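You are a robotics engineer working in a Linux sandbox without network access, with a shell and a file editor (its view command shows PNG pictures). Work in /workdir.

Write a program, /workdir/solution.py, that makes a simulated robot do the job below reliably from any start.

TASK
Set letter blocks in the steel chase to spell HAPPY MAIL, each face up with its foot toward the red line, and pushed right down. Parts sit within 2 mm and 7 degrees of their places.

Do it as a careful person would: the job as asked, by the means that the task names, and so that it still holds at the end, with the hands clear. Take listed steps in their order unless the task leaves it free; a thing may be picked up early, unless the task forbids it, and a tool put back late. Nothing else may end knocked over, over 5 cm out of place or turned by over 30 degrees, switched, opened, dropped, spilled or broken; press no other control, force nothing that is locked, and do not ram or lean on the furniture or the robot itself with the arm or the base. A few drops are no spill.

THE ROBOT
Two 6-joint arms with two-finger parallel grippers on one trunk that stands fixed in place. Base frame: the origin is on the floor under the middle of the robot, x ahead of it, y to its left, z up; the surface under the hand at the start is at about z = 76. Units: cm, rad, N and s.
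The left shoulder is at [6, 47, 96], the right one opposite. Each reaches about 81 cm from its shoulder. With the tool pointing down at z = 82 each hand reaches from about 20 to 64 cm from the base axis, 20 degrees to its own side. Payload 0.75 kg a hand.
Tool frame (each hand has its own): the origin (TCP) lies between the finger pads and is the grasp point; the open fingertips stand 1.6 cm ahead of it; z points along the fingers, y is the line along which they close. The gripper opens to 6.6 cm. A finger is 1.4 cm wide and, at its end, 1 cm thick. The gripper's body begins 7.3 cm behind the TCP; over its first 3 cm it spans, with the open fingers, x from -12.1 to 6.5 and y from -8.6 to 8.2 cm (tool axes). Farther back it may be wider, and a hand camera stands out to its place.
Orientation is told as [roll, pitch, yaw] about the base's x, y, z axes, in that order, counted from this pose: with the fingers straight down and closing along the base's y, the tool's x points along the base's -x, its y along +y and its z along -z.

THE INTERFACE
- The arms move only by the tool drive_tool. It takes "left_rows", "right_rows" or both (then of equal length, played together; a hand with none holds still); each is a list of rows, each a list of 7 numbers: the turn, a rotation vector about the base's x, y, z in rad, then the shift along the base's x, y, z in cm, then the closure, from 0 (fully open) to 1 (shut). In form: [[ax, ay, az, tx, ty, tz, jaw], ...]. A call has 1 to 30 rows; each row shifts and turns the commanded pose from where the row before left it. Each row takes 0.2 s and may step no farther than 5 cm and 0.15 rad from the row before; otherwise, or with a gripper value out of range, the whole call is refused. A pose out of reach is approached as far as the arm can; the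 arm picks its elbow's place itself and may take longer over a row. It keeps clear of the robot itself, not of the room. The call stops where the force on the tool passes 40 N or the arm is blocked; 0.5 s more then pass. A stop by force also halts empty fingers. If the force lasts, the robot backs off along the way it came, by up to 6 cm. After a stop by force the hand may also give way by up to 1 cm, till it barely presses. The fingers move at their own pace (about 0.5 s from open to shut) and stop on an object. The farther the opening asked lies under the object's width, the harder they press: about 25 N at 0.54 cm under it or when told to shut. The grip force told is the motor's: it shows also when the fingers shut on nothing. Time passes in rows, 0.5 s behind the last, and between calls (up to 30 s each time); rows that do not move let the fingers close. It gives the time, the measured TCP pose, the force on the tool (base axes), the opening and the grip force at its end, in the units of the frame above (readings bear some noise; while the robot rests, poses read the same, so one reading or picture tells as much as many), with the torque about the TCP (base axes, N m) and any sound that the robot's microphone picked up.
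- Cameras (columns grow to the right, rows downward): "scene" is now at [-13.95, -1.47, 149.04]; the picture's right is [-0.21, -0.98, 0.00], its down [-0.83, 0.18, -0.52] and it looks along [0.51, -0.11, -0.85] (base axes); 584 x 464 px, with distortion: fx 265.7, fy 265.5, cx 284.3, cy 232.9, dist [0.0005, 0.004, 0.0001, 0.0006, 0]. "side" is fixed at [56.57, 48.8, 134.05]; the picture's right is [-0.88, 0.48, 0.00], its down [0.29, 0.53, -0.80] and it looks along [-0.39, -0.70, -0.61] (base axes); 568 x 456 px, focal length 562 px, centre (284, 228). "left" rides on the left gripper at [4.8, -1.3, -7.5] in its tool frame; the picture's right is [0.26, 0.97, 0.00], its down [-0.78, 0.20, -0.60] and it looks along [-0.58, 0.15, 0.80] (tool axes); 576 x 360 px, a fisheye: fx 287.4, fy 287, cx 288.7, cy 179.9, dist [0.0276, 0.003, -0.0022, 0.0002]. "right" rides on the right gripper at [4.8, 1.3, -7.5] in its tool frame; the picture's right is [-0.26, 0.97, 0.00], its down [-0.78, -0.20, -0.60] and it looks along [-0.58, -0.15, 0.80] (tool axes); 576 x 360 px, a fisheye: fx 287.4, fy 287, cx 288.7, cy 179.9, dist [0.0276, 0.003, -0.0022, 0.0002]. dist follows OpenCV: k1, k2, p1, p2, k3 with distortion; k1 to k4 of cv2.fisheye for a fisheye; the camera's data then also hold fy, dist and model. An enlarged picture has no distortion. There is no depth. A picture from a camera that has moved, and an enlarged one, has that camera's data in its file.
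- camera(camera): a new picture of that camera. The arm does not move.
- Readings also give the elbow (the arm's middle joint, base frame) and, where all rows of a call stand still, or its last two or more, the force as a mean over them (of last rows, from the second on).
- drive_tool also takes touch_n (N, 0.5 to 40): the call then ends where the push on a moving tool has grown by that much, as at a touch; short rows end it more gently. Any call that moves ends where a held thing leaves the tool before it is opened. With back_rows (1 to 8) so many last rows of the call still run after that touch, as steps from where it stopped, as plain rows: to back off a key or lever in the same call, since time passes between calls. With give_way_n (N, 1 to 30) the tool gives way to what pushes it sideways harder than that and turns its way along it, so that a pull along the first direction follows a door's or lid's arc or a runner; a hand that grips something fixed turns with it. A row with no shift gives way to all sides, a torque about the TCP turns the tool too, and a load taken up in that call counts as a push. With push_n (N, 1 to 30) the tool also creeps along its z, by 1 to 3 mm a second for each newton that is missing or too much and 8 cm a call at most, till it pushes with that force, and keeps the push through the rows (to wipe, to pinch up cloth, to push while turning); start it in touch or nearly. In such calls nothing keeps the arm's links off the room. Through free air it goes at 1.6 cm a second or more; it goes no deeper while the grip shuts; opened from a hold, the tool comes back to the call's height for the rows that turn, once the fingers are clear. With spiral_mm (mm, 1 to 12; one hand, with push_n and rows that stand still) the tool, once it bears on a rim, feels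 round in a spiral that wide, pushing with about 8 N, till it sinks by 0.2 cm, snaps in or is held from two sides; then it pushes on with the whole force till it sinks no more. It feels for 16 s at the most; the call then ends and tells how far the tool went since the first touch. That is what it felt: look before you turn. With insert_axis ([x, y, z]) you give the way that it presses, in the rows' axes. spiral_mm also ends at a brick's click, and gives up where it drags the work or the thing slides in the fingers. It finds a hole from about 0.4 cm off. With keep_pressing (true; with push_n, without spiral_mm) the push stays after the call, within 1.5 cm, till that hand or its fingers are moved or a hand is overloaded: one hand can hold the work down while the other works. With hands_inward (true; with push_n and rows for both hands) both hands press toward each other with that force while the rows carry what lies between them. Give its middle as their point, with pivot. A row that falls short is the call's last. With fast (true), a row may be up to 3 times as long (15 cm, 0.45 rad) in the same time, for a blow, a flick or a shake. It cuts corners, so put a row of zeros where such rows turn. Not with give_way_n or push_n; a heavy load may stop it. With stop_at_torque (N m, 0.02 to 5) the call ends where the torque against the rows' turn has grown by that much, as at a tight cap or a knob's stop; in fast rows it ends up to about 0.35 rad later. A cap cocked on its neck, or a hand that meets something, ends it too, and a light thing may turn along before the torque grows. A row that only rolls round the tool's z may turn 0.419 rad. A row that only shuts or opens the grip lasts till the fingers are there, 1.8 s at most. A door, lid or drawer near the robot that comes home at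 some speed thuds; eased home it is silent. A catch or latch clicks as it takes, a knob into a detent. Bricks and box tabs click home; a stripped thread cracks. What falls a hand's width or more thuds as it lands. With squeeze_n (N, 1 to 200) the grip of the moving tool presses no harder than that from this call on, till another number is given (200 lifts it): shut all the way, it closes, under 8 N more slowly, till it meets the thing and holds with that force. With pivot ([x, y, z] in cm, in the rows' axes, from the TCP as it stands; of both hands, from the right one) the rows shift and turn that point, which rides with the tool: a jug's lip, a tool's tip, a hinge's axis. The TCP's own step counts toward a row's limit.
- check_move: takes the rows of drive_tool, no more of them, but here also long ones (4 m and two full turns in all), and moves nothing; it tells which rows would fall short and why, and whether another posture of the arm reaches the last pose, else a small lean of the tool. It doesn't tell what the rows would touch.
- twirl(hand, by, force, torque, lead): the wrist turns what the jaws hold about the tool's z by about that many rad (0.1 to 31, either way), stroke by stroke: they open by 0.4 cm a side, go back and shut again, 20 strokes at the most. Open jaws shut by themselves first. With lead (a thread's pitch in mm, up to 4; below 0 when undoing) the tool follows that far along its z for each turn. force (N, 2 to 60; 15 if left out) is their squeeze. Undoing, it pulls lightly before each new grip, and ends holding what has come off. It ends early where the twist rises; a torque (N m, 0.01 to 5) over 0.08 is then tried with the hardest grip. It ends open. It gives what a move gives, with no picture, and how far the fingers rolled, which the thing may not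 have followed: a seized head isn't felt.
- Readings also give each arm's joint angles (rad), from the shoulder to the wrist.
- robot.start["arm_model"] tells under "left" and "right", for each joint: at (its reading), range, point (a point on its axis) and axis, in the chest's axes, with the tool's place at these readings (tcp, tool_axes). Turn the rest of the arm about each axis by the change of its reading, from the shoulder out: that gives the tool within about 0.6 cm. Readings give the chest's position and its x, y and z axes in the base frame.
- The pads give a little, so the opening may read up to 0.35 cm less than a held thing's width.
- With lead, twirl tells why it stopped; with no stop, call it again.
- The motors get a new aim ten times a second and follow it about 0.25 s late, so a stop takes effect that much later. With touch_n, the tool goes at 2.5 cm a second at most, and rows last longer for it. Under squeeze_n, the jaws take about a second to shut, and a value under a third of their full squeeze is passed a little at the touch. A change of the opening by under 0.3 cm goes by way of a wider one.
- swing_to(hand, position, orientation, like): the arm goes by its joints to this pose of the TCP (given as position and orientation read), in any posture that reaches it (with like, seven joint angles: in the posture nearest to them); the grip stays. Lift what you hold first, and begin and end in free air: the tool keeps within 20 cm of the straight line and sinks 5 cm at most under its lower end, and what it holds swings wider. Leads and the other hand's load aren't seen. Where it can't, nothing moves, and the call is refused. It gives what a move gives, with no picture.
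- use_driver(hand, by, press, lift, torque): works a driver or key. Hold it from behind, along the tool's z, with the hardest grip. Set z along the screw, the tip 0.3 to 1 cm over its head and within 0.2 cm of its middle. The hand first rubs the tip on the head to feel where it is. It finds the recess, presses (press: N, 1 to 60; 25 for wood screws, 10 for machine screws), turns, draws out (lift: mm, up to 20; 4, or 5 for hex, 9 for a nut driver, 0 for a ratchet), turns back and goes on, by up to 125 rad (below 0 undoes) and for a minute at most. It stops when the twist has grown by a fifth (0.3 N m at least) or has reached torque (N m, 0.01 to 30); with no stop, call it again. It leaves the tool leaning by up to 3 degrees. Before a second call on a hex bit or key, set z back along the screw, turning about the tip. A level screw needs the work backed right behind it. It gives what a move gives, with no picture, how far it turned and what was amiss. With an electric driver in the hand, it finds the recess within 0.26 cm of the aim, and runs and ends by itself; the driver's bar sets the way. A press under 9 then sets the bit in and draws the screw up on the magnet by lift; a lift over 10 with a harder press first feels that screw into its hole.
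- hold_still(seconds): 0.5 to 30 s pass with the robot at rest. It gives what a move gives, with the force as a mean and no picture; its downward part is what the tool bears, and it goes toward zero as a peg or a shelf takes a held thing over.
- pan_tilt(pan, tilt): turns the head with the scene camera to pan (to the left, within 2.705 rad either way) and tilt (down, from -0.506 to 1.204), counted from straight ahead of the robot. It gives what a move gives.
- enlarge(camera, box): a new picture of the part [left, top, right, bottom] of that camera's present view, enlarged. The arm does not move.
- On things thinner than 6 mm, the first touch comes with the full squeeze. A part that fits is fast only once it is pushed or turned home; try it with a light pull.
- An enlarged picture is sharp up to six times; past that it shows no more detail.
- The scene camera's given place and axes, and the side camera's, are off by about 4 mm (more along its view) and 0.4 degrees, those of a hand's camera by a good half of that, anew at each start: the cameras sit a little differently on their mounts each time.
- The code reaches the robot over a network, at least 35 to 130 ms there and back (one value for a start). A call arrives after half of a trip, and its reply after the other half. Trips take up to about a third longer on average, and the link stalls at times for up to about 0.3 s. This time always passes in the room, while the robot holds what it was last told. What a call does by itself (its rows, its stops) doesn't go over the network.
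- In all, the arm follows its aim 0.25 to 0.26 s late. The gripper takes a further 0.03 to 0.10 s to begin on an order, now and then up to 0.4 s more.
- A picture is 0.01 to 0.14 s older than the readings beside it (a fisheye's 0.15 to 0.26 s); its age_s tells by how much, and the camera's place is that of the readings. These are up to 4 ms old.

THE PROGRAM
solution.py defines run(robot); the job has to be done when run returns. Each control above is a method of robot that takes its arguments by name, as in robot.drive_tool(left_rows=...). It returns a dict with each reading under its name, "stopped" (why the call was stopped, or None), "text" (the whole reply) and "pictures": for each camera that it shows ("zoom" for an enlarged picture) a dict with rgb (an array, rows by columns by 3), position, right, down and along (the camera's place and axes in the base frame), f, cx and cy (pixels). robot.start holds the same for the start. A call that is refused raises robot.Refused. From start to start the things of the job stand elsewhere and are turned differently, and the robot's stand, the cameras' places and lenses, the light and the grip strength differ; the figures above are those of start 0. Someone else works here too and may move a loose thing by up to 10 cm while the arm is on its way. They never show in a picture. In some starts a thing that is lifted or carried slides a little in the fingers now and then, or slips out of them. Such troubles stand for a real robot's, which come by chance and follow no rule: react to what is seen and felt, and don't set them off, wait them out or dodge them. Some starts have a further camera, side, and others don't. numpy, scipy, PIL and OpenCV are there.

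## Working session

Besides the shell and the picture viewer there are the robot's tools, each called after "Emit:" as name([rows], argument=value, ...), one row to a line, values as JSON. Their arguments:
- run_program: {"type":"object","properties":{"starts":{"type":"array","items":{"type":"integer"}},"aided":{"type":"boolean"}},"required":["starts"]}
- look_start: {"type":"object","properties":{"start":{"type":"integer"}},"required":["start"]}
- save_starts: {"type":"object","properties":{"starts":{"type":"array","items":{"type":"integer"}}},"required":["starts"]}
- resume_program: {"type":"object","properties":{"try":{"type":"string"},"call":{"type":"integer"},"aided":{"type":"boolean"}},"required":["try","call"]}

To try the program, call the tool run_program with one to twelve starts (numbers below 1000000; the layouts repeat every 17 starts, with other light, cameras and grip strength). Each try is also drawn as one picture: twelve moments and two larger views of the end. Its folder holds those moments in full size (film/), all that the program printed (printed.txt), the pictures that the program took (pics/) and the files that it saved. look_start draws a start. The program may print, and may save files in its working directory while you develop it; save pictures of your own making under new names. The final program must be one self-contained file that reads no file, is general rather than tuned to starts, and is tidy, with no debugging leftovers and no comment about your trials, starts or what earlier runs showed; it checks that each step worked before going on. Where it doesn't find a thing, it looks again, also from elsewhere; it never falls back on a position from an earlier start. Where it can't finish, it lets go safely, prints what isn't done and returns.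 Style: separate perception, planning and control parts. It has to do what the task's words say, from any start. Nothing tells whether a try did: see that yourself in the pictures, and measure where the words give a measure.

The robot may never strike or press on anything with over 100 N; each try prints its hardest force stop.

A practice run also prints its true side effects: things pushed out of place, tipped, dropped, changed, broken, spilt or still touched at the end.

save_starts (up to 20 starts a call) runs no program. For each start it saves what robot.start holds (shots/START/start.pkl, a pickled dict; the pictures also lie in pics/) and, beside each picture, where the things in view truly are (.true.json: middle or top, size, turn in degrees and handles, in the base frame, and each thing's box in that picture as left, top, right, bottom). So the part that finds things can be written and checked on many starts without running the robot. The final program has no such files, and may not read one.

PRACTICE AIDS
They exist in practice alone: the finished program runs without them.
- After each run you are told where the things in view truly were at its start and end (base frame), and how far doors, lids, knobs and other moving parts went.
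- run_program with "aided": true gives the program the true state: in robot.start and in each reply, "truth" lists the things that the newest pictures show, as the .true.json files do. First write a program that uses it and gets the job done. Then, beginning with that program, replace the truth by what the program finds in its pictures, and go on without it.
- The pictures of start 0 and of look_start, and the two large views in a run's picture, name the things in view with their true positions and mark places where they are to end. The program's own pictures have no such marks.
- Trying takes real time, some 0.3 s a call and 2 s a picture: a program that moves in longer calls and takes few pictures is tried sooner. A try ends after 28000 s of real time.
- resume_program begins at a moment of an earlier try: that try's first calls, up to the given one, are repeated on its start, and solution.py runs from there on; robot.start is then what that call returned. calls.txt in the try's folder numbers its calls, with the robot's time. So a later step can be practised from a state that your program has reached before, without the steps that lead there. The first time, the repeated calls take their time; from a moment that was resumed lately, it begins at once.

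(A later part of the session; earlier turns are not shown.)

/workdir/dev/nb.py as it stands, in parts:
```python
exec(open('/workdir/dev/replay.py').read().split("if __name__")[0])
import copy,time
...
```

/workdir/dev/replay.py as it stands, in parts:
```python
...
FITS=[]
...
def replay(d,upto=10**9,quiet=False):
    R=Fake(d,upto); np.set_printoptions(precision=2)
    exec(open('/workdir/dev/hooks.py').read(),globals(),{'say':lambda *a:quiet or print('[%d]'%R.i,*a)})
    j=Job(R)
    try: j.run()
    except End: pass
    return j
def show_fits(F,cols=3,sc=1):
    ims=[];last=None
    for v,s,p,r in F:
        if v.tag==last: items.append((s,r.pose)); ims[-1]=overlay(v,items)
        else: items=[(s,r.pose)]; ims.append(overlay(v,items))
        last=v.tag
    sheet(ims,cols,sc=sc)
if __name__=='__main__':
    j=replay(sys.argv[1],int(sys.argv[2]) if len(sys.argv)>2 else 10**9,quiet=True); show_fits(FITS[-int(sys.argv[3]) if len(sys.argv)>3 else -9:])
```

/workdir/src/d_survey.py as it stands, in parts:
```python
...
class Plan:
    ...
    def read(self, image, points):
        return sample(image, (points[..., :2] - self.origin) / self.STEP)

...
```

```bash
cd /workdir && cat > dev/k1.py <<'E'
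exec(open('/workdir/dev/replay.py').read().split("if __name__")[0])
j=replay('runs/030_start300',16)
show_fits(FITS[:4],cols=2,sc=1.2)
E
python3 dev/k1.py; grep -h -B7 CALIB runs/*/diag.txt | grep -A0 "fit Chase" | awk '{print $5,$7}' | sort -n | head -20; for f in runs/02[2-8]*/diag.txt runs/01[5-9]*/diag.txt; do grep -H CALIB $f | cut -c1-170; done | head -150
```

```text
[2] survey...
[2] PRINT [2] survey...
[2] PRINT [2] PRINT [2] survey...
[2] PRINT [2] PRINT [2] PRINT [2] survey...
[2] PRINT [2] PRINT [2] PRINT [2] PRINT [2] survey...
[2] PRINT [2] PRINT [2] PRINT [2] PRINT [2] PRINT [2] survey...
[2] PRINT [2] PRINT [2] PRINT [2] PRINT [2] PRINT [2] PRINT [2] survey...
[2] PRINT [2] PRINT [2] PRINT [2] PRINT [2] PRINT [2] PRINT [2] PRINT [2] survey...
[2] PRINT [2] PRINT [2] PRINT [2] PRINT [2] PRINT [2] PRINT [2] PRINT [2] PRINT [2] survey...
[2] PRINT [2] PRINT [2] PRINT [2] PRINT [2] PRINT [2] PRINT [2] PRINT [2] PRINT [2] PRINT [2] survey...
[2] PRINT [2] PRINT [2] PRINT [2] PRINT [2] PRINT [2] PRINT [2] PRINT [2] PRINT [2] PRINT [2] PRINT [2] survey...
[2] PRINT [2] PRINT [2] PRINT [2] PRINT [2] PRINT [2] PRINT [2] PRINT [2] PRINT [2] PRINT [2] PRINT [2] PRINT [2] survey...
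[2] PRINT [2] PRINT [2] PRINT [2] PRINT [2] PRINT [2] PRINT [2] PRINT [2] PRINT [2] PRINT [2] PRINT [2] PRINT [2] PRINT [2] survey...
[2] PRINT [2] PRINT [2] PRINT [2] PRINT [2] PRINT [2] PRINT [2] PRINT [2] PRINT [2] PRINT [2] PRINT [2] PRINT [2] PRINT [2] PRINT [2] survey...
[2] PRINT [2] PRINT [2] PRINT [2] PRINT [2] PRINT [2] PRINT [2] PRINT [2] PRINT [2] PRINT [2] PRINT [2] PRINT [2] PRINT [2] PRINT [2] PRINT [2] survey...
[2] PRINT [2] PRINT [2] PRINT [2] PRINT [2] PRINT [2] PRINT [2] PRINT [2] PRINT [2] PRINT [2] PRINT [2] PRINT [2] PRINT [2] PRINT [2] PRINT [2] PRINT [2] survey...
[2] PRINT [2] PRINT [2] PRINT [2] PRINT [2] PRINT [2] PRINT [2] PRINT [2] PRINT [2] PRINT [2] PRINT [2] PRINT [2] PRINT [2] PRINT [2] PRINT [2] PRINT [2] PRINT [2] survey...
[2] PRINT [2] PRINT [2] PRINT [2] PRINT [2] PRINT [2] PRINT [2] PRINT [2] PRINT [2] PRINT [2] PRINT [2] PRINT [2] PRINT [2] PRINT [2] PRINT [2] PRINT [2] PRINT [2] PRINT [2] survey...
[2] PRINT [2] PRINT [2] PRINT [2] PRINT [2] PRINT [2] PRINT [2] PRINT [2] PRINT [2] PRINT [2] PRINT [2] PRINT [2] PRINT [2] PRINT [2] PRINT [2] PRINT [2] PRINT [2] PRINT [2] PRINT [2] survey...
[2] PRINT [2] PRINT [2] PRINT [2] PRINT [2] PRINT [2] PRINT [2] PRINT [2] PRINT [2] PRINT [2] PRINT [2] PRINT [2] PRINT [2] PRINT [2] PRINT [2] PRINT [2] PRINT [2] PRINT [2] PRINT [2] PRINT [2] survey...
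[2] PRINT [2] PRINT [2] PRINT [2] PRINT [2] PRINT [2] PRINT [2] PRINT [2] PRINT [2] PRINT [2] PRINT [2] PRINT [2] PRINT [2] PRINT [2] PRINT [2] PRINT [2] PRINT [2] PRINT [2] PRINT [2] PRINT [2] PRINT [2] survey...
[2] PRINT [2] PRINT [2] PRINT [2] PRINT [2] PRINT [2] PRINT [2] PRINT [2] PRINT [2] PRINT [2] PRINT [2] PRINT [2] PRINT [2] PRINT [2] PRINT [2] PRINT [2] PRINT [2] PRINT [2] PRINT [2] PRINT [2] PRINT [2] PRINT [2] survey...
[2] PRINT [2] PRINT [2] PRINT [2] PRINT [2] PRINT [2] PRINT [2] PRINT [2] PRINT [2] PRINT [2] PRINT [2] PRINT [2] PRINT [2] PRINT [2] PRINT [2] PRINT [2] PRINT [2] PRINT [2] PRINT [2] PRINT [2] PRINT [2] PRINT [2] PRINT [2] survey...
[2] PRINT [2] PRINT [2] PRINT [2] PRINT [2] PRINT [2] PRINT [2] PRINT [2] PRINT [2] PRINT [2] PRINT [2] PRINT [2] PRINT [2] PRINT [2] PRINT [2] PRINT [2] PRINT [2] PRINT [2] PRINT [2] PRINT [2] PRINT [2] PRINT [2] PRINT [2] PRINT [2] survey...
[2] PRINT [2] PRINT [2] PRINT [2] PRINT [2] PRINT [2] PRINT [2] PRINT [2] PRINT [2] PRINT [2] PRINT [2] PRINT [2] PRINT [2] PRINT [2] PRINT [2] PRINT [2] PRINT [2] PRINT [2] PRINT [2] PRINT [2] PRINT [2] PRINT [2] PRINT [2] PRINT [2] PRINT [2] survey...
[2] PRINT [2] PRINT [2] PRINT [2] PRINT [2] PRINT [2] PRINT [2] PRINT [2] PRINT [2] PRINT [2] PRINT [2] PRINT [2] PRINT [2] PRINT [2] PRINT [2] PRINT [2] PRINT [2] PRINT [2] PRINT [2] PRINT [2] PRINT [2] PRINT [2] PRINT [2] PRINT [2] PRINT [2] PRINT [2] survey...
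[2] PRINT [2] PRINT [2] PRINT [2] PRINT [2] PRINT [2] PRINT [2] PRINT [2] PRINT [2] PRINT [2] PRINT [2] PRINT [2] PRINT [2] PRINT [2] PRINT [2] PRINT [2] PRINT [2] PRINT [2] PRINT [2] PRINT [2] PRINT [2] PRINT [2] PRINT [2] PRINT [2] PRINT [2] PRINT [2] PRINT [2] survey...
[2] PRINT [2] PRINT [2] PRINT [2] PRINT [2] PRINT [2] PRINT [2] PRINT [2] PRINT [2] PRINT [2] PRINT [2] PRINT [2] PRINT [2] PRINT [2] PRINT [2] PRINT [2] PRINT [2] PRINT [2] PRINT [2] PRINT [2] PRINT [2] PRINT [2] PRINT [2] PRINT [2] PRINT [2] PRINT [2] PRINT [2] PRINT [2] survey...
[2] PRINT [2] PRINT [2] PRINT [2] PRINT [2] PRINT [2] PRINT [2] PRINT [2] PRINT [2] PRINT [2] PRINT [2] PRINT [2] PRINT [2] PRINT [2] PRINT [2] PRINT [2] PRINT [2] PRINT [2] PRINT [2] PRINT [2] PRINT [2] PRINT [2] PRINT [2] PRINT [2] PRINT [2] PRINT [2] PRINT [2] PRINT [2] PRINT [2] survey...
[2] PRINT [2] PRINT [2] PRINT [2] PRINT [2] PRINT [2] PRINT [2] PRINT [2] PRINT [2] PRINT [2] PRINT [2] PRINT [2] PRINT [2] PRINT [2] PRINT [2] PRINT [2] PRINT [2] PRINT [2] PRINT [2] PRINT [2] PRINT [2] PRINT [2] PRINT [2] PRINT [2] PRINT [2] PRINT [2] PRINT [2] PRINT [2] PRINT [2] PRINT [2] survey...
[2] PRINT [2] PRINT [2] PRINT [2] PRINT [2] PRINT [2] PRINT [2] PRINT [2] PRINT [2] PRINT [2] PRINT [2] PRINT [2] PRINT [2] PRINT [2] PRINT [2] PRINT [2] PRINT [2] PRINT [2] PRINT [2] PRINT [2] PRINT [2] PRINT [2] PRINT [2] PRINT [2] PRINT [2] PRINT [2] PRINT [2] PRINT [2] PRINT [2] PRINT [2] PRINT [2] survey...
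[2] PRINT [2] PRINT [2] PRINT [2] PRINT [2] PRINT [2] PRINT [2] PRINT [2] PRINT [2] PRINT [2] PRINT [2] PRINT [2] PRINT [2] PRINT [2] PRINT [2] PRINT [2] PRINT [2] PRINT [2] PRINT [2] PRINT [2] PRINT [2] PRINT [2] PRINT [2] PRINT [2] PRINT [2] PRINT [2] PRINT [2] PRINT [2] PRINT [2] PRINT [2] PRINT [2] PRINT [2] survey...
[2] PRINT [2] PRINT [2] PRINT [2] PRINT [2] PRINT [2] PRINT [2] PRINT [2] PRINT [2] PRINT [2] PRINT [2] PRINT [2] PRINT [2] PRINT [2] PRINT [2] PRINT [2] PRINT [2] PRINT [2] PRINT [2] PRINT [2] PRINT [2] PRINT [2] PRINT [2] PRINT [2] PRINT [2] PRINT [2] PRINT [2] PRINT [2] PRINT [2] PRINT [2] PRINT [2] PRINT [2] PRINT [2] survey...
[2] PRINT [2] PRINT [2] PRINT [2] PRINT [2] PRINT [2] PRINT [2] PRINT [2] PRINT [2] PRINT [2] PRINT [2] PRINT [2] PRINT [2] PRINT [2] PRINT [2] PRINT [2] PRINT [2] PRINT [2] PRINT [2] PRINT [2] PRINT [2] PRINT [2] PRINT [2] PRINT [2] PRINT [2] PRINT [2] PRINT [2] PRINT [2] PRINT [2] PRINT [2] PRINT [2] PRINT [2] PRINT [2] PRINT [2] survey...
[2] PRINT [2] PRINT [2] PRINT [2] PRINT [2] PRINT [2] PRINT [2] PRINT [2] PRINT [2] PRINT [2] PRINT [2] PRINT [2] PRINT [2] PRINT [2] PRINT [2] PRINT [2] PRINT [2] PRINT [2] PRINT [2] PRINT [2] PRINT [2] PRINT [2] PRINT [2] PRINT [2] PRINT [2] PRINT [2] PRINT [2] PRINT [2] PRINT [2] PRINT [2] PRINT [2] PRINT [2] PRINT [2] PRINT [2] PRINT [2] survey...
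[2] PRINT [2] PRINT [2] PRINT [2] PRINT [2] PRINT [2] PRINT [2] PRINT [2] PRINT [2] PRINT [2] PRINT [2] PRINT [2] PRINT [2] PRINT [2] PRINT [2] PRINT [2] PRINT [2] PRINT [2] PRINT [2] PRINT [2] PRINT [2] PRINT [2] PRINT [2] PRINT [2] PRINT [2] PRINT [2] PRINT [2] PRINT [2] PRINT [2] PRINT [2] PRINT [2] PRINT [2] PRINT [2] PRINT [2] PRINT [2] PRINT [2] survey...
[2] PRINT [2] PRINT [2] PRINT [2] PRINT [2] PRINT [2] PRINT [2] PRINT [2] PRINT [2] PRINT [2] PRINT [2] PRINT [2] PRINT [2] PRINT [2] PRINT [2] PRINT [2] PRINT [2] PRINT [2] PRINT [2] PRINT [2] PRINT [2] PRINT [2] PRINT [2] PRINT [2] PRINT [2] PRINT [2] PRINT [2] PRINT [2] PRINT [2] PRINT [2] PRINT [2] PRINT [2] PRINT [2] PRINT [2] PRINT [2] PRINT [2] PRINT [2] survey...
[2] PRINT [2] PRINT [2] PRINT [2] PRINT [2] PRINT [2] PRINT [2] PRINT [2] PRINT [2] PRINT [2] PRINT [2] PRINT [2] PRINT [2] PRINT [2] PRINT [2] PRINT [2] PRINT [2] PRINT [2] PRINT [2] PRINT [2] PRINT [2] PRINT [2] PRINT [2] PRINT [2] PRINT [2] PRINT [2] PRINT [2] PRINT [2] PRINT [2] PRINT [2] PRINT [2] PRINT [2] PRINT [2] PRINT [2] PRINT [2] PRINT [2] PRINT [2] PRINT [2] survey...
[2] PRINT [2] PRINT [2] PRINT [2] PRINT [2] PRINT [2] PRINT [2] PRINT [2] PRINT [2] PRINT [2] PRINT [2] PRINT [2] PRINT [2] PRINT [2] PRINT [2] PRINT [2] PRINT [2] PRINT [2] PRINT [2] PRINT [2] PRINT [2] PRINT [2] PRINT [2] PRINT [2] PRINT [2] PRINT [2] PRINT [2] PRINT [2] PRINT [2] PRINT [2] PRINT [2] PRINT [2] PRINT [2] PRINT [2] PRINT [2] PRINT [2] PRINT [2] PRINT [2] PRINT [2] survey...
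[2] PRINT [2] PRINT [2] PRINT [2] PRINT [2] PRINT [2] PRINT [2] PRINT [2] PRINT [2] PRINT [2] PRINT [2] PRINT [2] PRINT [2] PRINT [2] PRINT [2] PRINT [2] PRINT [2] PRINT [2] PRINT [2] PRINT [2] PRINT [2] PRINT [2] PRINT [2] PRINT [2] PRINT [2] PRINT [2] PRINT [2] PRINT [2] PRINT [2] PRINT [2] PRINT [2] PRINT [2] PRINT [2] PRINT [2] PRINT [2] PRINT [2] PRINT [2] PRINT [2] PRINT [2] PRINT [2] survey...
[2] PRINT [2] PRINT [2] PRINT [2] PRINT [2] PRINT [2] PRINT [2] PRINT [2] PRINT [2] PRINT [2] PRINT [2] PRINT [2] PRINT [2] PRINT [2] PRINT [2] PRINT [2] PRINT [2] PRINT [2] PRINT [2] PRINT [2] PRINT [2] PRINT [2] PRINT [2] PRINT [2] PRINT [2] PRINT [2] PRINT [2] PRINT [2] PRINT [2] PRINT [2] PRINT [2] PRINT [2] PRINT [2] PRINT [2] PRINT [2] PRINT [2] PRINT [2] PRINT [2] PRINT [2] PRINT [2] PRINT [2] survey...
[2] PRINT [2] PRINT [2] PRINT [2] PRINT [2] PRINT [2] PRINT [2] PRINT [2] PRINT [2] PRINT [2] PRINT [2] PRINT [2] PRINT [2] PRINT [2] PRINT [2] PRINT [2] PRINT [2] PRINT [2] PRINT [2] PRINT [2] PRINT [2] PRINT [2] PRINT [2] PRINT [2] PRINT [2] PRINT [2] PRINT [2] PRINT [2] PRINT [2] PRINT [2] PRINT [2] PRINT [2] PRINT [2] PRINT [2] PRINT [2] PRINT [2] PRINT [2] PRINT [2] PRINT [2] PRINT [2] PRINT [2] PRINT [2] survey...
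[2] PRINT [2] PRINT [2] PRINT [2] PRINT [2] PRINT [2] PRINT [2] PRINT [2] PRINT [2] PRINT [2] PRINT [2] PRINT [2] PRINT [2] PRINT [2] PRINT [2] PRINT [2] PRINT [2] PRINT [2] PRINT [2] PRINT [2] PRINT [2] PRINT [2] PRINT [2] PRINT [2] PRINT [2] PRINT [2] PRINT [2] PRINT [2] PRINT [2] PRINT [2] PRINT [2] PRINT [2] PRINT [2] PRINT [2] PRINT [2] PRINT [2] PRINT [2] PRINT [2] PRINT [2] PRINT [2] PRINT [2] PRINT [2] PRINT [2] survey...
[2] PRINT [2] PRINT [2] PRINT [2] PRINT [2] PRINT [2] PRINT [2] PRINT [2] PRINT [2] PRINT [2] PRINT [2] PRINT [2] PRINT [2] PRINT [2] PRINT [2] PRINT [2] PRINT [2] PRINT [2] PRINT [2] PRINT [2] PRINT [2] PRINT [2] PRINT [2] PRINT [2] PRINT [2] PRINT [2] PRINT [2] PRINT [2] PRINT [2] PRINT [2] PRINT [2] PRINT [2] PRINT [2] PRINT [2] PRINT [2] PRINT [2] PRINT [2] PRINT [2] PRINT [2] PRINT [2] PRINT [2] PRINT [2] PRINT [2] PRINT [2] survey...
[2] PRINT [2] PRINT [2] PRINT [2] PRINT [2] PRINT [2] PRINT [2] PRINT [2] PRINT [2] PRINT [2] PRINT [2] PRINT [2] PRINT [2] PRINT [2] PRINT [2] PRINT [2] PRINT [2] PRINT [2] PRINT [2] PRINT [2] PRINT [2] PRINT [2] PRINT [2] PRINT [2] PRINT [2] PRINT [2] PRINT [2] PRINT [2] PRINT [2] PRINT [2] PRINT [2] PRINT [2] PRINT [2] PRINT [2] PRINT [2] PRINT [2] PRINT [2] PRINT [2] PRINT [2] PRINT [2] PRINT [2] PRINT [2] PRINT [2] PRINT [2] PRINT [2] survey...
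[2] PRINT [2] PRINT [2] PRINT [2] PRINT [2] PRINT [2] PRINT [2] PRINT [2] PRINT [2] PRINT [2] PRINT [2] PRINT [2] PRINT [2] PRINT [2] PRINT [2] PRINT [2] PRINT [2] PRINT [2] PRINT [2] PRINT [2] PRINT [2] PRINT [2] PRINT [2] PRINT [2] PRINT [2] PRINT [2] PRINT [2] PRINT [2] PRINT [2] PRINT [2] PRINT [2] PRINT [2] PRINT [2] PRINT [2] PRINT [2] PRINT [2] PRINT [2] PRINT [2] PRINT [2] PRINT [2] PRINT [2] PRINT [2] PRINT [2] PRINT [2] PRINT [2] PRINT [2] survey...
[2] PRINT [2] PRINT [2] PRINT [2] PRINT [2] PRINT [2] PRINT [2] PRINT [2] PRINT [2] PRINT [2] PRINT [2] PRINT [2] PRINT [2] PRINT [2] PRINT [2] PRINT [2] PRINT [2] PRINT [2] PRINT [2] PRINT [2] PRINT [2] PRINT [2] PRINT [2] PRINT [2] PRINT [2] PRINT [2] PRINT [2] PRINT [2] PRINT [2] PRINT [2] PRINT [2] PRINT [2] PRINT [2] PRINT [2] PRINT [2] PRINT [2] PRINT [2] PRINT [2] PRINT [2] PRINT [2] PRINT [2] PRINT [2] PRINT [2] PRINT [2] PRINT [2] PRINT [2] PRINT [2] survey...
< truncated lines 48-542 >
...01 -0.03]
runs/025_start23/diag.txt:[57] CALIB left [ 0.48 -0.21  1.6   2.03  2.46  1.63 -0.02  0.07  0.48  0.25  0.23  0.01  0.03 -0.03 -0.07  0.    0.08]
runs/025_start25/diag.txt:[14] CALIB left [ 0.02 -0.17  0.12 -0.02 -0.57  2.12 -0.01 -0.01  0.25  0.53 -0.04  0.01 -0.02  0.04  0.08 -0.01  0.04]
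runs/025_start25/diag.txt:[228] CALIB right [ 0.7   0.85 -0.72 -3.73  0.39  1.3  -0.   -0.08  0.03  1.06  0.03  0.03  0.01  0.05  0.11  0.08 -0.02]
runs/025_start39/diag.txt:[14] CALIB left [-0.89  0.06  0.17  3.9  -0.05  1.17  0.   -0.02 -0.11  0.1   0.06  0.02 -0.04  0.03 -0.01  0.01  0.03]
runs/025_start39/diag.txt:[160] CALIB right [-0.25  0.16 -0.42  0.81  1.12  0.69 -0.   -0.03  0.32  0.66  0.1   0.02  0.    0.02  0.    0.03 -0.01]
runs/026_start39/diag.txt:[16] CALIB left [-0.9  -0.01  0.34  3.66 -0.12  1.2   0.02 -0.    0.04  0.07  0.04  0.   -0.04  0.04 -0.   -0.    0.02]
runs/026_start39/diag.txt:[119] CALIB right [-0.2   0.15 -0.54  0.72  1.23  0.66  0.   -0.02  0.32  0.64  0.07  0.01 -0.    0.03  0.    0.04 -0.  ]
runs/027_start14/diag.txt:[14] CALIB right [ 0.89  0.41 -0.64 -2.11 -1.02  0.46  0.02 -0.05 -0.37  0.54 -0.03  0.02  0.05  0.02 -0.04 -0.   -0.01]
runs/027_start14/diag.txt:[93] CALIB left [-0.18 -0.1  -0.01  1.14 -0.29  0.24 -0.01 -0.01 -0.13  0.26 -0.    0.   -0.03  0.04  0.04 -0.01  0.01]
runs/027_start21/diag.txt:[14] CALIB right [ 1.46 -0.06 -0.41  0.58 -2.73  0.59 -0.   -0.04 -0.69  0.04 -0.18  0.04  0.03  0.01 -0.04 -0.01 -0.04]
runs/027_start21/diag.txt:[88] CALIB left [-0.12 -0.4   0.43 -3.76 -1.01  3.3  -0.03 -0.    0.17  1.29  0.03  0.05  0.02  0.02  0.06  0.02 -0.01]
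runs/027_start22/diag.txt:[14] CALIB left [-0.79  0.31 -0.38  3.8   0.57  1.86  0.01 -0.04  0.38 -0.47  0.01 -0.01 -0.01  0.05 -0.05  0.08  0.06]
runs/027_start22/diag.txt:[266] CALIB right [-0.85  0.06 -0.31  0.68  0.76  0.43 -0.01 -0.02  0.37  0.44  0.09 -0.    0.03  0.02 -0.08 -0.07  0.03]
runs/028_start14/diag.txt:[14] CALIB right [ 0.89  0.35 -0.54 -2.17 -1.15  0.5   0.02 -0.05 -0.38  0.56 -0.04  0.01  0.05  0.01 -0.03 -0.01  0.02]
runs/028_start14/diag.txt:[54] CALIB left [-0.2  -0.11  0.04  1.15 -0.39  0.22 -0.01 -0.01 -0.14  0.3   0.03 -0.   -0.04  0.03  0.06 -0.01 -0.02]
runs/028_start21/diag.txt:[14] CALIB right [ 1.45 -0.01 -0.48  0.53 -2.67  0.6  -0.   -0.05 -0.72  0.03 -0.18  0.04  0.03  0.01 -0.05 -0.03 -0.05]
runs/028_start21/diag.txt:[95] CALIB left [-0.17 -0.42  0.55 -3.68 -1.03  3.23 -0.06  0.01  0.19  1.27 -0.    0.05  0.03  0.02  0.06  0.01  0.04]
runs/028_start22/diag.txt:[14] CALIB left [-0.76  0.3  -0.49  3.71  0.7   1.91  0.02 -0.03  0.38 -0.47 -0.01 -0.03 -0.01  0.04 -0.06  0.03  0.05]
runs/028_start22/diag.txt:[58] CALIB right [-0.89  0.04 -0.25  0.73  0.75  0.39 -0.01 -0.02  0.31  0.34  0.09 -0.    0.02  0.03 -0.07 -0.06  0.04]
runs/015_start107/diag.txt:[18] CALIB left [ 0.28  0.5  -1.15  4.15  0.5   2.68  0.09 -0.02  0.92 -1.19 -0.03 -0.03 -0.02 -0.   -0.03  0.05  0.07]
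runs/015_start107/diag.txt:[116] CALIB right [-1.88  0.1  -0.13  0.59  0.72 -0.64 -0.03 -0.05  1.12  0.49  0.21  0.07 -0.    0.03 -0.06  0.11 -0.01]
runs/015_start112/diag.txt:[18] CALIB right [ 0.02  0.51 -0.84 -0.81  2.55  1.13 -0.   -0.06  0.51  1.32  0.2   0.01  0.01  0.04 -0.    0.07  0.01]
runs/015_start112/diag.txt:[54] CALIB left [-0.45 -0.23  0.64  3.03  0.93  2.88 -0.02  0.03  0.12  0.57  0.05 -0.02  0.01  0.02 -0.07 -0.04  0.07]
runs/015_start113/diag.txt:[18] CALIB left [ 1.32 -0.02  0.67 -0.17  1.84 -0.25  0.    0.    0.36  0.02  0.22  0.01  0.    0.03  0.    0.02 -0.06]
runs/015_start113/diag.txt:[106] CALIB right [-0.88  0.24 -0.13  0.06  1.37  1.74  0.   -0.03  0.17  0.76  0.18  0.04 -0.    0.03  0.04  0.06  0.02]
runs/015_start114/diag.txt:[18] CALIB right [-0.12 -0.28  0.28  1.91 -1.01 -0.18  0.01 -0.02 -0.47 -0.71  0.03  0.04  0.02  0.04 -0.05  0.02  0.  ]
runs/015_start114/diag.txt:[73] CALIB left [-0.3   0.08 -0.28  0.25  0.72 -2.51 -0.01 -0.02 -0.29 -0.58  0.02 -0.04 -0.05  0.05  0.04 -0.06 -0.04]
runs/015_start115/diag.txt:[18] CALIB right [-0.03  0.14 -0.15 -0.18  1.64  0.6   0.   -0.03  0.06  0.41  0.2   0.02  0.01  0.01  0.02  0.06  0.02]
runs/015_start115/diag.txt:[64] CALIB left [-2.17  0.31 -0.54  2.34 -2.68  3.08  0.04 -0.05 -0.22  0.76 -0.07  0.06 -0.02  0.05  0.04 -0.08  0.02]
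runs/015_start116/diag.txt:[18] CALIB right [ 1.28  0.37 -0.54 -1.9  -1.12  0.42  0.01 -0.09 -0.39  0.39 -0.01  0.05  0.04  0.04 -0.05  0.08  0.02]
runs/015_start116/diag.txt:[63] CALIB left [-0.44 -0.23  0.09  1.1  -0.04  0.22 -0.01 -0.01 -0.15  0.35  0.01  0.01 -0.01  0.04 -0.01 -0.04  0.02]
runs/015_start117/diag.txt:[18] CALIB right [ 0.05 -0.03  0.49  0.06  1.81 -2.05 -0.    0.01  0.65 -0.14  0.23  0.03 -0.01  0.01 -0.02  0.08 -0.01]
runs/015_start117/diag.txt:[54] CALIB left [-1.69  0.4  -0.71  3.18 -2.29 -1.27  0.01 -0.06 -0.72 -0.39 -0.08  0.04 -0.06  0.05  0.01 -0.   -0.  ]
runs/015_start118/diag.txt:[18] CALIB right [-0.28 -0.24 -0.01  2.99  0.88  1.29 -0.01  0.01 -0.2   0.16  0.08  0.01 -0.01  0.02  0.    0.05  0.03]
runs/015_start118/diag.txt:[57] CALIB left [-0.34 -0.17  0.37 -0.09 -0.5  -1.39 -0.01  0.   -0.54  0.43  0.03  0.03 -0.04  0.01  0.05 -0.01  0.01]
runs/015_start119/diag.txt:[18] CALIB right [-0.69  0.17 -0.1  -0.61  1.23 -1.94  0.01 -0.01  0.87 -0.14  0.12  0.02 -0.02  0.01  0.    0.05 -0.03]
runs/015_start119/diag.txt:[64] CALIB left [ 0.79  0.16 -0.34 -0.79  1.69  2.51 -0.02 -0.03  0.93 -0.38  0.03 -0.01  0.02  0.07 -0.02  0.01  0.02]
runs/015_start120/diag.txt:[18] CALIB right [-0.66 -0.28 -0.24  4.14 -1.18 -1.74 -0.02 -0.04  0.35 -0.57  0.    0.05 -0.01  0.02 -0.12  0.02 -0.03]
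runs/015_start120/diag.txt:[69] CALIB left [-0.77  0.26 -0.2   3.69  0.83  2.29  0.01 -0.02  0.51 -0.51  0.04 -0.02 -0.03  0.03 -0.03  0.04  0.05]
runs/015_start125/diag.txt:[18] CALIB right [-1.24 -0.21 -0.42  3.65 -0.77 -0.28 -0.01 -0.03  0.26 -0.37 -0.04  0.01 -0.    0.04 -0.1  -0.04 -0.02]
runs/015_start125/diag.txt:[55] CALIB left [ 0.76  0.53  0.37  1.94  3.44  1.75 -0.04 -0.03  1.19 -0.95  0.24  0.03  0.02  0.06 -0.09  0.02  0.02]
runs/015_start127/diag.txt:[18] CALIB left [-0.25  0.03 -0.33  0.2  -0.28  2.15 -0.   -0.02  0.33  0.07 -0.05  0.   -0.02  0.02  0.05 -0.    0.02]
runs/015_start127/diag.txt:[122] CALIB right [ 0.35  0.53 -0.34 -3.68  0.18  1.32  0.03 -0.03 -0.16  0.68  0.07  0.03  0.02  0.03  0.07  0.02 -0.  ]
runs/016_start134/diag.txt:[18] CALIB right [ 0.05  0.31 -0.01  0.18  1.97 -1.94  0.01 -0.03  0.65 -0.05  0.22  0.03 -0.    0.03 -0.02  0.11 -0.04]
runs/016_start134/diag.txt:[55] CALIB left [-1.54  0.29 -0.64  3.02 -2.12 -0.95  0.02 -0.05 -0.66 -0.21 -0.07  0.05 -0.05  0.05 -0.01  0.03 -0.03]
runs/016_start136/diag.txt:[18] CALIB right [-0.33  0.25 -0.1  -0.55  0.95 -1.27  0.   -0.04  0.65  0.13  0.17  0.03  0.02  0.01 -0.05  0.06 -0.05]
runs/016_start136/diag.txt:[61] CALIB left [ 0.69 -0.1   0.14 -0.66  1.21  2.07 -0.01 -0.    0.61  0.11  0.08  0.01  0.02  0.03  0.02 -0.02 -0.01]
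runs/016_start137/diag.txt:[18] CALIB right [-0.32 -0.47  0.21  4.12 -1.3  -1.02 -0.02 -0.03 -0.16 -0.79  0.07  0.08 -0.    0.02 -0.09  0.07  0.01]
runs/016_start137/diag.txt:[81] CALIB left [-1.49  0.23 -0.12  3.81  0.66  2.09  0.01 -0.02  0.26 -0.34  0.05 -0.01 -0.02  0.07 -0.03  0.03  0.04]
runs/016_start141/diag.txt:[18] CALIB left [-1.31  0.55 -0.65  4.1   0.43  0.88 -0.01 -0.06  0.2  -1.02 -0.01 -0.02 -0.05  0.05 -0.01  0.03  0.04]
runs/016_start141/diag.txt:[132] CALIB right [-0.99 -0.28  0.4   0.79  0.85  0.16 -0.02 -0.    0.06 -0.26  0.14  0.02  0.01  0.03 -0.03  0.   -0.01]
runs/016_start144/diag.txt:[18] CALIB left [-0.17  0.17 -0.59  0.15 -0.2   1.54  0.01 -0.03  0.26 -0.11 -0.08 -0.03 -0.02  0.04  0.05 -0.03  0.02]
runs/016_start144/diag.txt:[183] CALIB right [ 0.35  0.43 -0.09 -3.68 -0.31  0.45  0.03 -0.03 -0.08  0.39  0.06  0.02  0.03  0.03  0.02  0.03 -0.02]
runs/016_start152/diag.txt:[18] CALIB right [-1.44 -0.07 -0.18  2.59  0.39  1.06 -0.   -0.04  0.11 -0.04  0.12  0.04  0.01  0.04 -0.08  0.05  0.02]
runs/016_start152/diag.txt:[54] CALIB left [ 0.31  0.15 -0.35  0.64 -0.52 -0.86  0.01 -0.02 -0.12 -0.2  -0.05 -0.   -0.01  0.02  0.04 -0.02 -0.03]
runs/017_start0/diag.txt:[18] CALIB right [-0.21 -0.41  0.68 -0.4   0.9  -1.34 -0.02  0.05  0.51 -0.24  0.11 -0.   -0.03 -0.05  0.03 -0.03  0.07]
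runs/017_start0/diag.txt:[83] CALIB left [ 0.11  0.17 -0.21 -0.71  1.64  1.38 -0.03 -0.03  0.56 -0.33  0.07 -0.    0.01  0.09 -0.02 -0.04 -0.05]
runs/018_start0/diag.txt:[14] CALIB right [-0.19 -0.09  0.45 -0.43  0.98 -1.38 -0.   -0.02  0.46 -0.35  0.17  0.04 -0.01  0.02  0.01  0.06 -0.05]
runs/018_start0/diag.txt:[73] CALIB left [ 0.1   0.04 -0.13 -0.69  1.37  1.34  0.   -0.    0.52 -0.29  0.08 -0.01  0.01  0.03 -0.01 -0.03 -0.02]
runs/018_start14/diag.txt:[14] CALIB right [ 0.91  0.46 -0.64 -2.13 -1.12  0.47  0.01 -0.07 -0.39  0.5  -0.03  0.03  0.05  0.02 -0.03  0.01 -0.02]
runs/018_start14/diag.txt:[43] CALIB left [-0.22 -0.06 -0.1   1.18 -0.14  0.2  -0.   -0.02 -0.14  0.24  0.   -0.01 -0.04  0.05  0.05 -0.04  0.04]
runs/018_start5/diag.txt:[14] CALIB left [-1.07  0.62 -0.91  4.06  0.49  1.62  0.   -0.06  0.53 -0.95 -0.05 -0.02 -0.04  0.04 -0.01  0.03  0.02]
runs/018_start5/diag.txt:[64] CALIB right [-1.31 -0.19  0.22  0.93  0.68  0.12 -0.01 -0.02  0.26 -0.15  0.15  0.03  0.02  0.02 -0.08  0.03  0.02]
runs/019_start0/diag.txt:[14] CALIB right [-0.19 -0.25  0.63 -0.45  0.85 -1.42 -0.01  0.02  0.49 -0.29  0.14  0.02 -0.02 -0.02  0.02  0.02  0.01]
runs/019_start0/diag.txt:[50] CALIB left [ 0.1   0.08 -0.18 -0.76  1.48  1.36 -0.01 -0.02  0.56 -0.29  0.09 -0.01  0.02  0.04 -0.03 -0.04 -0.02]
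runs/019_start14/diag.txt:[14] CALIB right [ 0.88  0.45 -0.68 -2.14 -1.02  0.43  0.02 -0.06 -0.39  0.51 -0.05  0.02  0.04  0.03 -0.03  0.01  0.03]
runs/019_start14/diag.txt:[55] CALIB left [-0.2  -0.11  0.02  1.11 -0.33  0.25 -0.01 -0.01 -0.13  0.28 -0.    0.02 -0.02  0.04  0.03  0.03  0.04]
runs/019_start19/diag.txt:[14] CALIB right [ 0.41  0.22 -0.69  0.96 -0.99 -0.28  0.02 -0.03  0.16  0.28 -0.06  0.02  0.01  0.01 -0.04 -0.03 -0.04]
runs/019_start19/diag.txt:[60] CALIB left [ 0.53  0.08 -0.41 -2.36 -2.92 -1.25  0.02 -0.02 -0.75  1.11 -0.22  0.   -0.02  0.05  0.07 -0.09  0.01]
runs/019_start23/diag.txt:[14] CALIB right [-0.17 -0.12 -0.62  3.91 -0.88  0.54 -0.01 -0.01 -0.13  0.3  -0.02  0.03 -0.   -0.01 -0.08  0.01 -0.04]
runs/019_start23/diag.txt:[53] CALIB left [ 0.45 -0.18  1.6   2.14  2.42  1.56 -0.03  0.06  0.45  0.28  0.22  0.01  0.02 -0.02 -0.03 -0.01  0.04]
runs/019_start39/diag.txt:[14] CALIB left [-0.85  0.04  0.18  3.81 -0.02  1.02  0.   -0.01 -0.11  0.07  0.06  0.01 -0.03  0.04 -0.01  0.01  0.04]
runs/019_start39/diag.txt:[75] CALIB right [-0.23  0.15 -0.39  0.84  1.07  0.49  0.   -0.03  0.36  0.63  0.12  0.03  0.01  0.02 -0.01  0.05  0.03]
runs/019_start5/diag.txt:[14] CALIB left [-1.07  0.61 -0.98  4.09  0.53  1.62  0.02 -0.05  0.51 -0.96 -0.06 -0.04 -0.04  0.05 -0.03  0.03  0.02]
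runs/019_start5/diag.txt:[92] CALIB right [-1.3  -0.18  0.27  1.02  0.6   0.05 -0.01 -0.02  0.3  -0.18  0.18  0.03  0.02  0.03 -0.09  0.04 -0.02]Traceback (most recent call last):
  File "/workdir/dev/k1.py", line 2, in <module>
    j=replay('runs/030_start300',16)
  File "<string>", line 22, in replay
  File "/workdir/src/h_job.py", line 30, in run
    self.survey()
    ~~~~~~~~~~~^^
  File "<string>", line 7, in g
  File "<string>", line 35, in <lambda>
  File "<string>", line 20, in <lambda>
  File "<string>", line 3, in <lambda>
  File "<string>", line 20, in <lambda>
  File "<string>", line 3, in <lambda>
  File "<string>", line 20, in <lambda>
  File "<string>", line 3, in <lambda>
  File "<string>", line 20, in <lambda>
  File "<string>", line 3, in <lambda>
  File "<string>", line 20, in <lambda>
  File "<string>", line 3, in <lambda>
  File "<string>", line 20, in <lambda>
  File "<string>", line 3, in <lambda>
  File "<string>", line 20, in <lambda>
  File "<string>", line 3, in <lambda>
  File "<string>", line 20, in <lambda>
  File "<string>", line 3, in <lambda>
  File "<string>", line 20, in <lambda>
  File "<string>", line 3, in <lambda>
  File "<string>", line 20, in <lambda>
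  File "<string>", line 3, in <lambda>
  File "<string>", line 20, in <lambda>
  File "<string>", line 3, in <lambda>
  File "<string>", line 20, in <lambda>
  File "<string>", line 3, in <lambda>
  File "<string>", line 20, in <lambda>
  File "<string>", line 3, in <lambda>
  File "<string>", line 20, in <lambda>
  File "<string>", line 3, in <lambda>
  File "<string>", line 20, in <lambda>
  File "<string>", line 3, in <lambda>
  File "<string>", line 20, in <lambda>
  File "<string>", line 3, in <lambda>
  File "<string>", line 20, in <lambda>
  File "<string>", line 3, in <lambda>
  File "<string>", line 20, in <lambda>
  File "<string>", line 3, in <lambda>
  File "<string>", line 20, in <lambda>
  File "<string>", line 3, in <lambda>
  File "<string>", line 20, in <lambda>
  File "<string>", line 3, in <lambda>
  File "<string>", line 20, in <lambda>
  File "<string>", line 3, in <lambda>
  File "<string>", line 20, in <lambda>
  File "<string>", line 3, in <lambda>
  File "<string>", line 20, in <lambda>
  File "<string>", line 3, in <lambda>
  File "<string>", line 20, in <lambda>
  File "<string>", line 3, in <lambda>
  File "<string>", line 20, in <lambda>
  File "<string>", line 3, in <lambda>
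  File "<string>", line 20, in <lambda>
  File "<string>", line 3, in <lambda>
  File "<string>", line 20, in <lambda>
  File "<string>", line 3, in <lambda>
  File "<string>", line 20, in <lambda>
  File "<string>", line 3, in <lambda>
  File "<string>", line 20, in <lambda>
  File "<string>", line 3, in <lambda>
  File "<string>", line 20, in <lambda>
  File "<string>", line 3, in <lambda>
  File "<string>", line 20, in <lambda>
  File "<string>", line 3, in <lambda>
  File "<string>", line 20, in <lambda>
  File "<string>", line 3, in <lambda>
  File "<string>", line 20, in <lambda>
  File "<string>", line 3, in <lambda>
  File "<string>", line 20, in <lambda>
  File "<string>", line 3, in <lambda>
  File "<string>", line 20, in <lambda>
  File "<string>", line 3, in <lambda>
  File "<string>", line 20, in <lambda>
  File "<string>", line 3, in <lambda>
  File "<string>", line 20, in <lambda>
  File "<string>", line 3, in <lambda>
  File "<string>", line 20, in <lambda>
  File "<string>", line 3, in <lambda>
  File "<string>", line 20, in <lambda>
  File "<string>", line 3, in <lambda>
  File "<string>", line 20, in <lambda>
  File "<string>", line 3, in <lambda>
  File "<string>", line 20, in <lambda>
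  File "<string>", line 3, in <lambda>
  File "<string>", line 20, in <lambda>
  File "<string>", line 3, in <lambda>
  File "<string>", line 20, in <lambda>
  File "<string>", line 3, in <lambda>
  File "<string>", line 20, in <lambda>
< truncated lines 97-911 >
...g>", line 3, in <lambda>
  File "<string>", line 20, in <lambda>
  File "<string>", line 3, in <lambda>
  File "<string>", line 20, in <lambda>
  File "<string>", line 3, in <lambda>
  File "<string>", line 20, in <lambda>
  File "<string>", line 3, in <lambda>
  File "<string>", line 20, in <lambda>
  File "<string>", line 3, in <lambda>
  File "<string>", line 20, in <lambda>
  File "<string>", line 3, in <lambda>
  File "<string>", line 20, in <lambda>
  File "<string>", line 3, in <lambda>
  File "<string>", line 20, in <lambda>
  File "<string>", line 3, in <lambda>
  File "<string>", line 20, in <lambda>
  File "<string>", line 3, in <lambda>
  File "<string>", line 20, in <lambda>
  File "<string>", line 3, in <lambda>
  File "<string>", line 20, in <lambda>
  File "<string>", line 3, in <lambda>
  File "<string>", line 20, in <lambda>
  File "<string>", line 3, in <lambda>
  File "<string>", line 20, in <lambda>
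  File "<string>", line 3, in <lambda>
  File "<string>", line 20, in <lambda>
  File "<string>", line 3, in <lambda>
  File "<string>", line 20, in <lambda>
  File "<string>", line 3, in <lambda>
  File "<string>", line 20, in <lambda>
  File "<string>", line 3, in <lambda>
  File "<string>", line 20, in <lambda>
  File "<string>", line 3, in <lambda>
  File "<string>", line 20, in <lambda>
  File "<string>", line 3, in <lambda>
  File "<string>", line 20, in <lambda>
  File "<string>", line 3, in <lambda>
  File "<string>", line 20, in <lambda>
  File "<string>", line 3, in <lambda>
  File "<string>", line 20, in <lambda>
  File "<string>", line 3, in <lambda>
  File "<string>", line 20, in <lambda>
  File "<string>", line 3, in <lambda>
  File "<string>", line 20, in <lambda>
  File "<string>", line 3, in <lambda>
  File "<string>", line 20, in <lambda>
  File "<string>", line 3, in <lambda>
  File "<string>", line 20, in <lambda>
  File "<string>", line 3, in <lambda>
  File "<string>", line 20, in <lambda>
  File "<string>", line 3, in <lambda>
  File "<string>", line 20, in <lambda>
  File "<string>", line 3, in <lambda>
  File "<string>", line 20, in <lambda>
  File "<string>", line 3, in <lambda>
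  File "<string>", line 20, in <lambda>
  File "<string>", line 3, in <lambda>
  File "<string>", line 20, in <lambda>
  File "<string>", line 3, in <lambda>
  File "<string>", line 20, in <lambda>
  File "<string>", line 3, in <lambda>
  File "<string>", line 20, in <lambda>
  File "<string>", line 3, in <lambda>
  File "<string>", line 20, in <lambda>
  File "<string>", line 3, in <lambda>
  File "<string>", line 20, in <lambda>
  File "<string>", line 3, in <lambda>
  File "<string>", line 20, in <lambda>
  File "<string>", line 3, in <lambda>
  File "<string>", line 20, in <lambda>
  File "<string>", line 3, in <lambda>
  File "<string>", line 20, in <lambda>
  File "<string>", line 3, in <lambda>
  File "<string>", line 20, in <lambda>
  File "<string>", line 3, in <lambda>
  File "<string>", line 20, in <lambda>
  File "<string>", line 3, in <lambda>
  File "<string>", line 20, in <lambda>
  File "<string>", line 3, in <lambda>
  File "<string>", line 20, in <lambda>
  File "<string>", line 3, in <lambda>
  File "<string>", line 20, in <lambda>
  File "<string>", line 3, in <lambda>
  File "<string>", line 20, in <lambda>
  File "<string>", line 3, in <lambda>
  File "<string>", line 20, in <lambda>
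  File "<string>", line 3, in <lambda>
  File "<string>", line 20, in <lambda>
  File "<string>", line 3, in <lambda>
  File "<string>", line 20, in <lambda>
  File "<string>", line 3, in <lambda>
  File "<string>", line 20, in <lambda>
  File "<string>", line 3, in <lambda>
  File "<string>", line 20, in <lambda>
RecursionError: maximum recursion depth exceeded
```

View /workdir/pics/a.png

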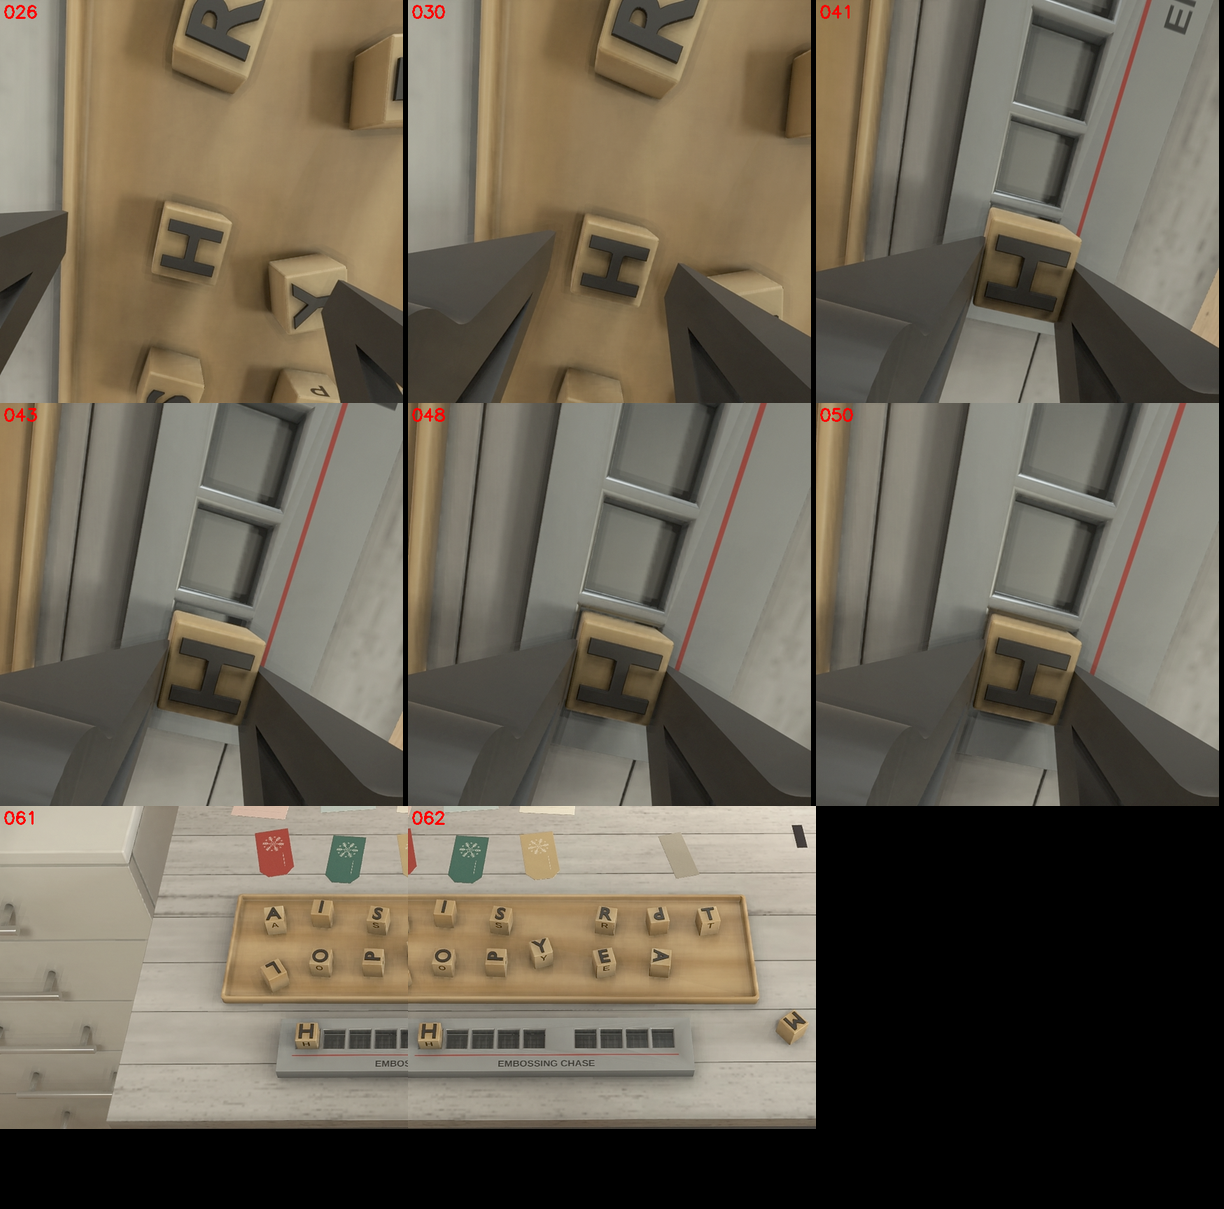

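```bash
cd /workdir && sed -i "s/{'say':lambda \*a:quiet or print('\[%d\]'%R.i,\*a)}/{'say':lambda *a:quiet or __import__('builtins').print('[%d]'%R.i,*a)}/" dev/replay.py && python3 dev/k1.py 2>&1 | head -20 | cut -c1-200
```

```text
[2] survey...
[7] SURVEY chase [29.36  2.08 77.43] placed {} loose OLAAMYSPTEHRPI
[8]   opening 6.6 6.58
[8]    fit Finge match 0.97 sup 0.99 d [ 2.68 -0.33 -3.52  0.01  0.   -0.  ] sd [3. 3. 3. 0. 0. 0.]
[9]     go l [29.36  6.08 88.43] off mm [-0.89  0.09 -1.  ] deg [ 0.   -0.    0.11] 
[10]    fit Chase match 0.84 sup 0.58 d [-0.22 -2.44 -1.66  4.86 -3.79 -2.54] sd [12.54 13.13 12.06  2.28  2.11  2.37]
[11]     go l [29.36  6.08 85.43] off mm [-0.03 -0.47 -0.45] deg [ 0.13 -0.16 -0.05] 
[12]    fit Chase match 0.83 sup 0.50 d [ 1.56  0.26  1.74  1.93 -0.01 -0.26] sd [1.39 1.54 1.32 1.73 0.73 0.42]
[13]     go l [29.36  6.08 84.43] off mm [ 0.13 -0.4  -0.57] deg [-0.05 -0.15 -0.2 ] 
[14]    fit Chase match 0.86 sup 0.55 d [-0.31  0.03  2.62 -1.33  0.92  0.28] sd [1.12 1.17 1.14 1.64 0.68 0.37]
[14] CALIB left [ 0.91  1.14 -1.   -1.03  4.1  -1.17 -0.12 -0.19  0.62 -1.42  0.26  0.03  0.01  0.2  -0.07 -0.11  0.08]
[15]     go l [42.49  1.94 83.4 ] off mm [ 0.17  0.08 -1.76] deg [ 0.11 -0.11 -0.13] 
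[16]   opening 6.6 6.58
```

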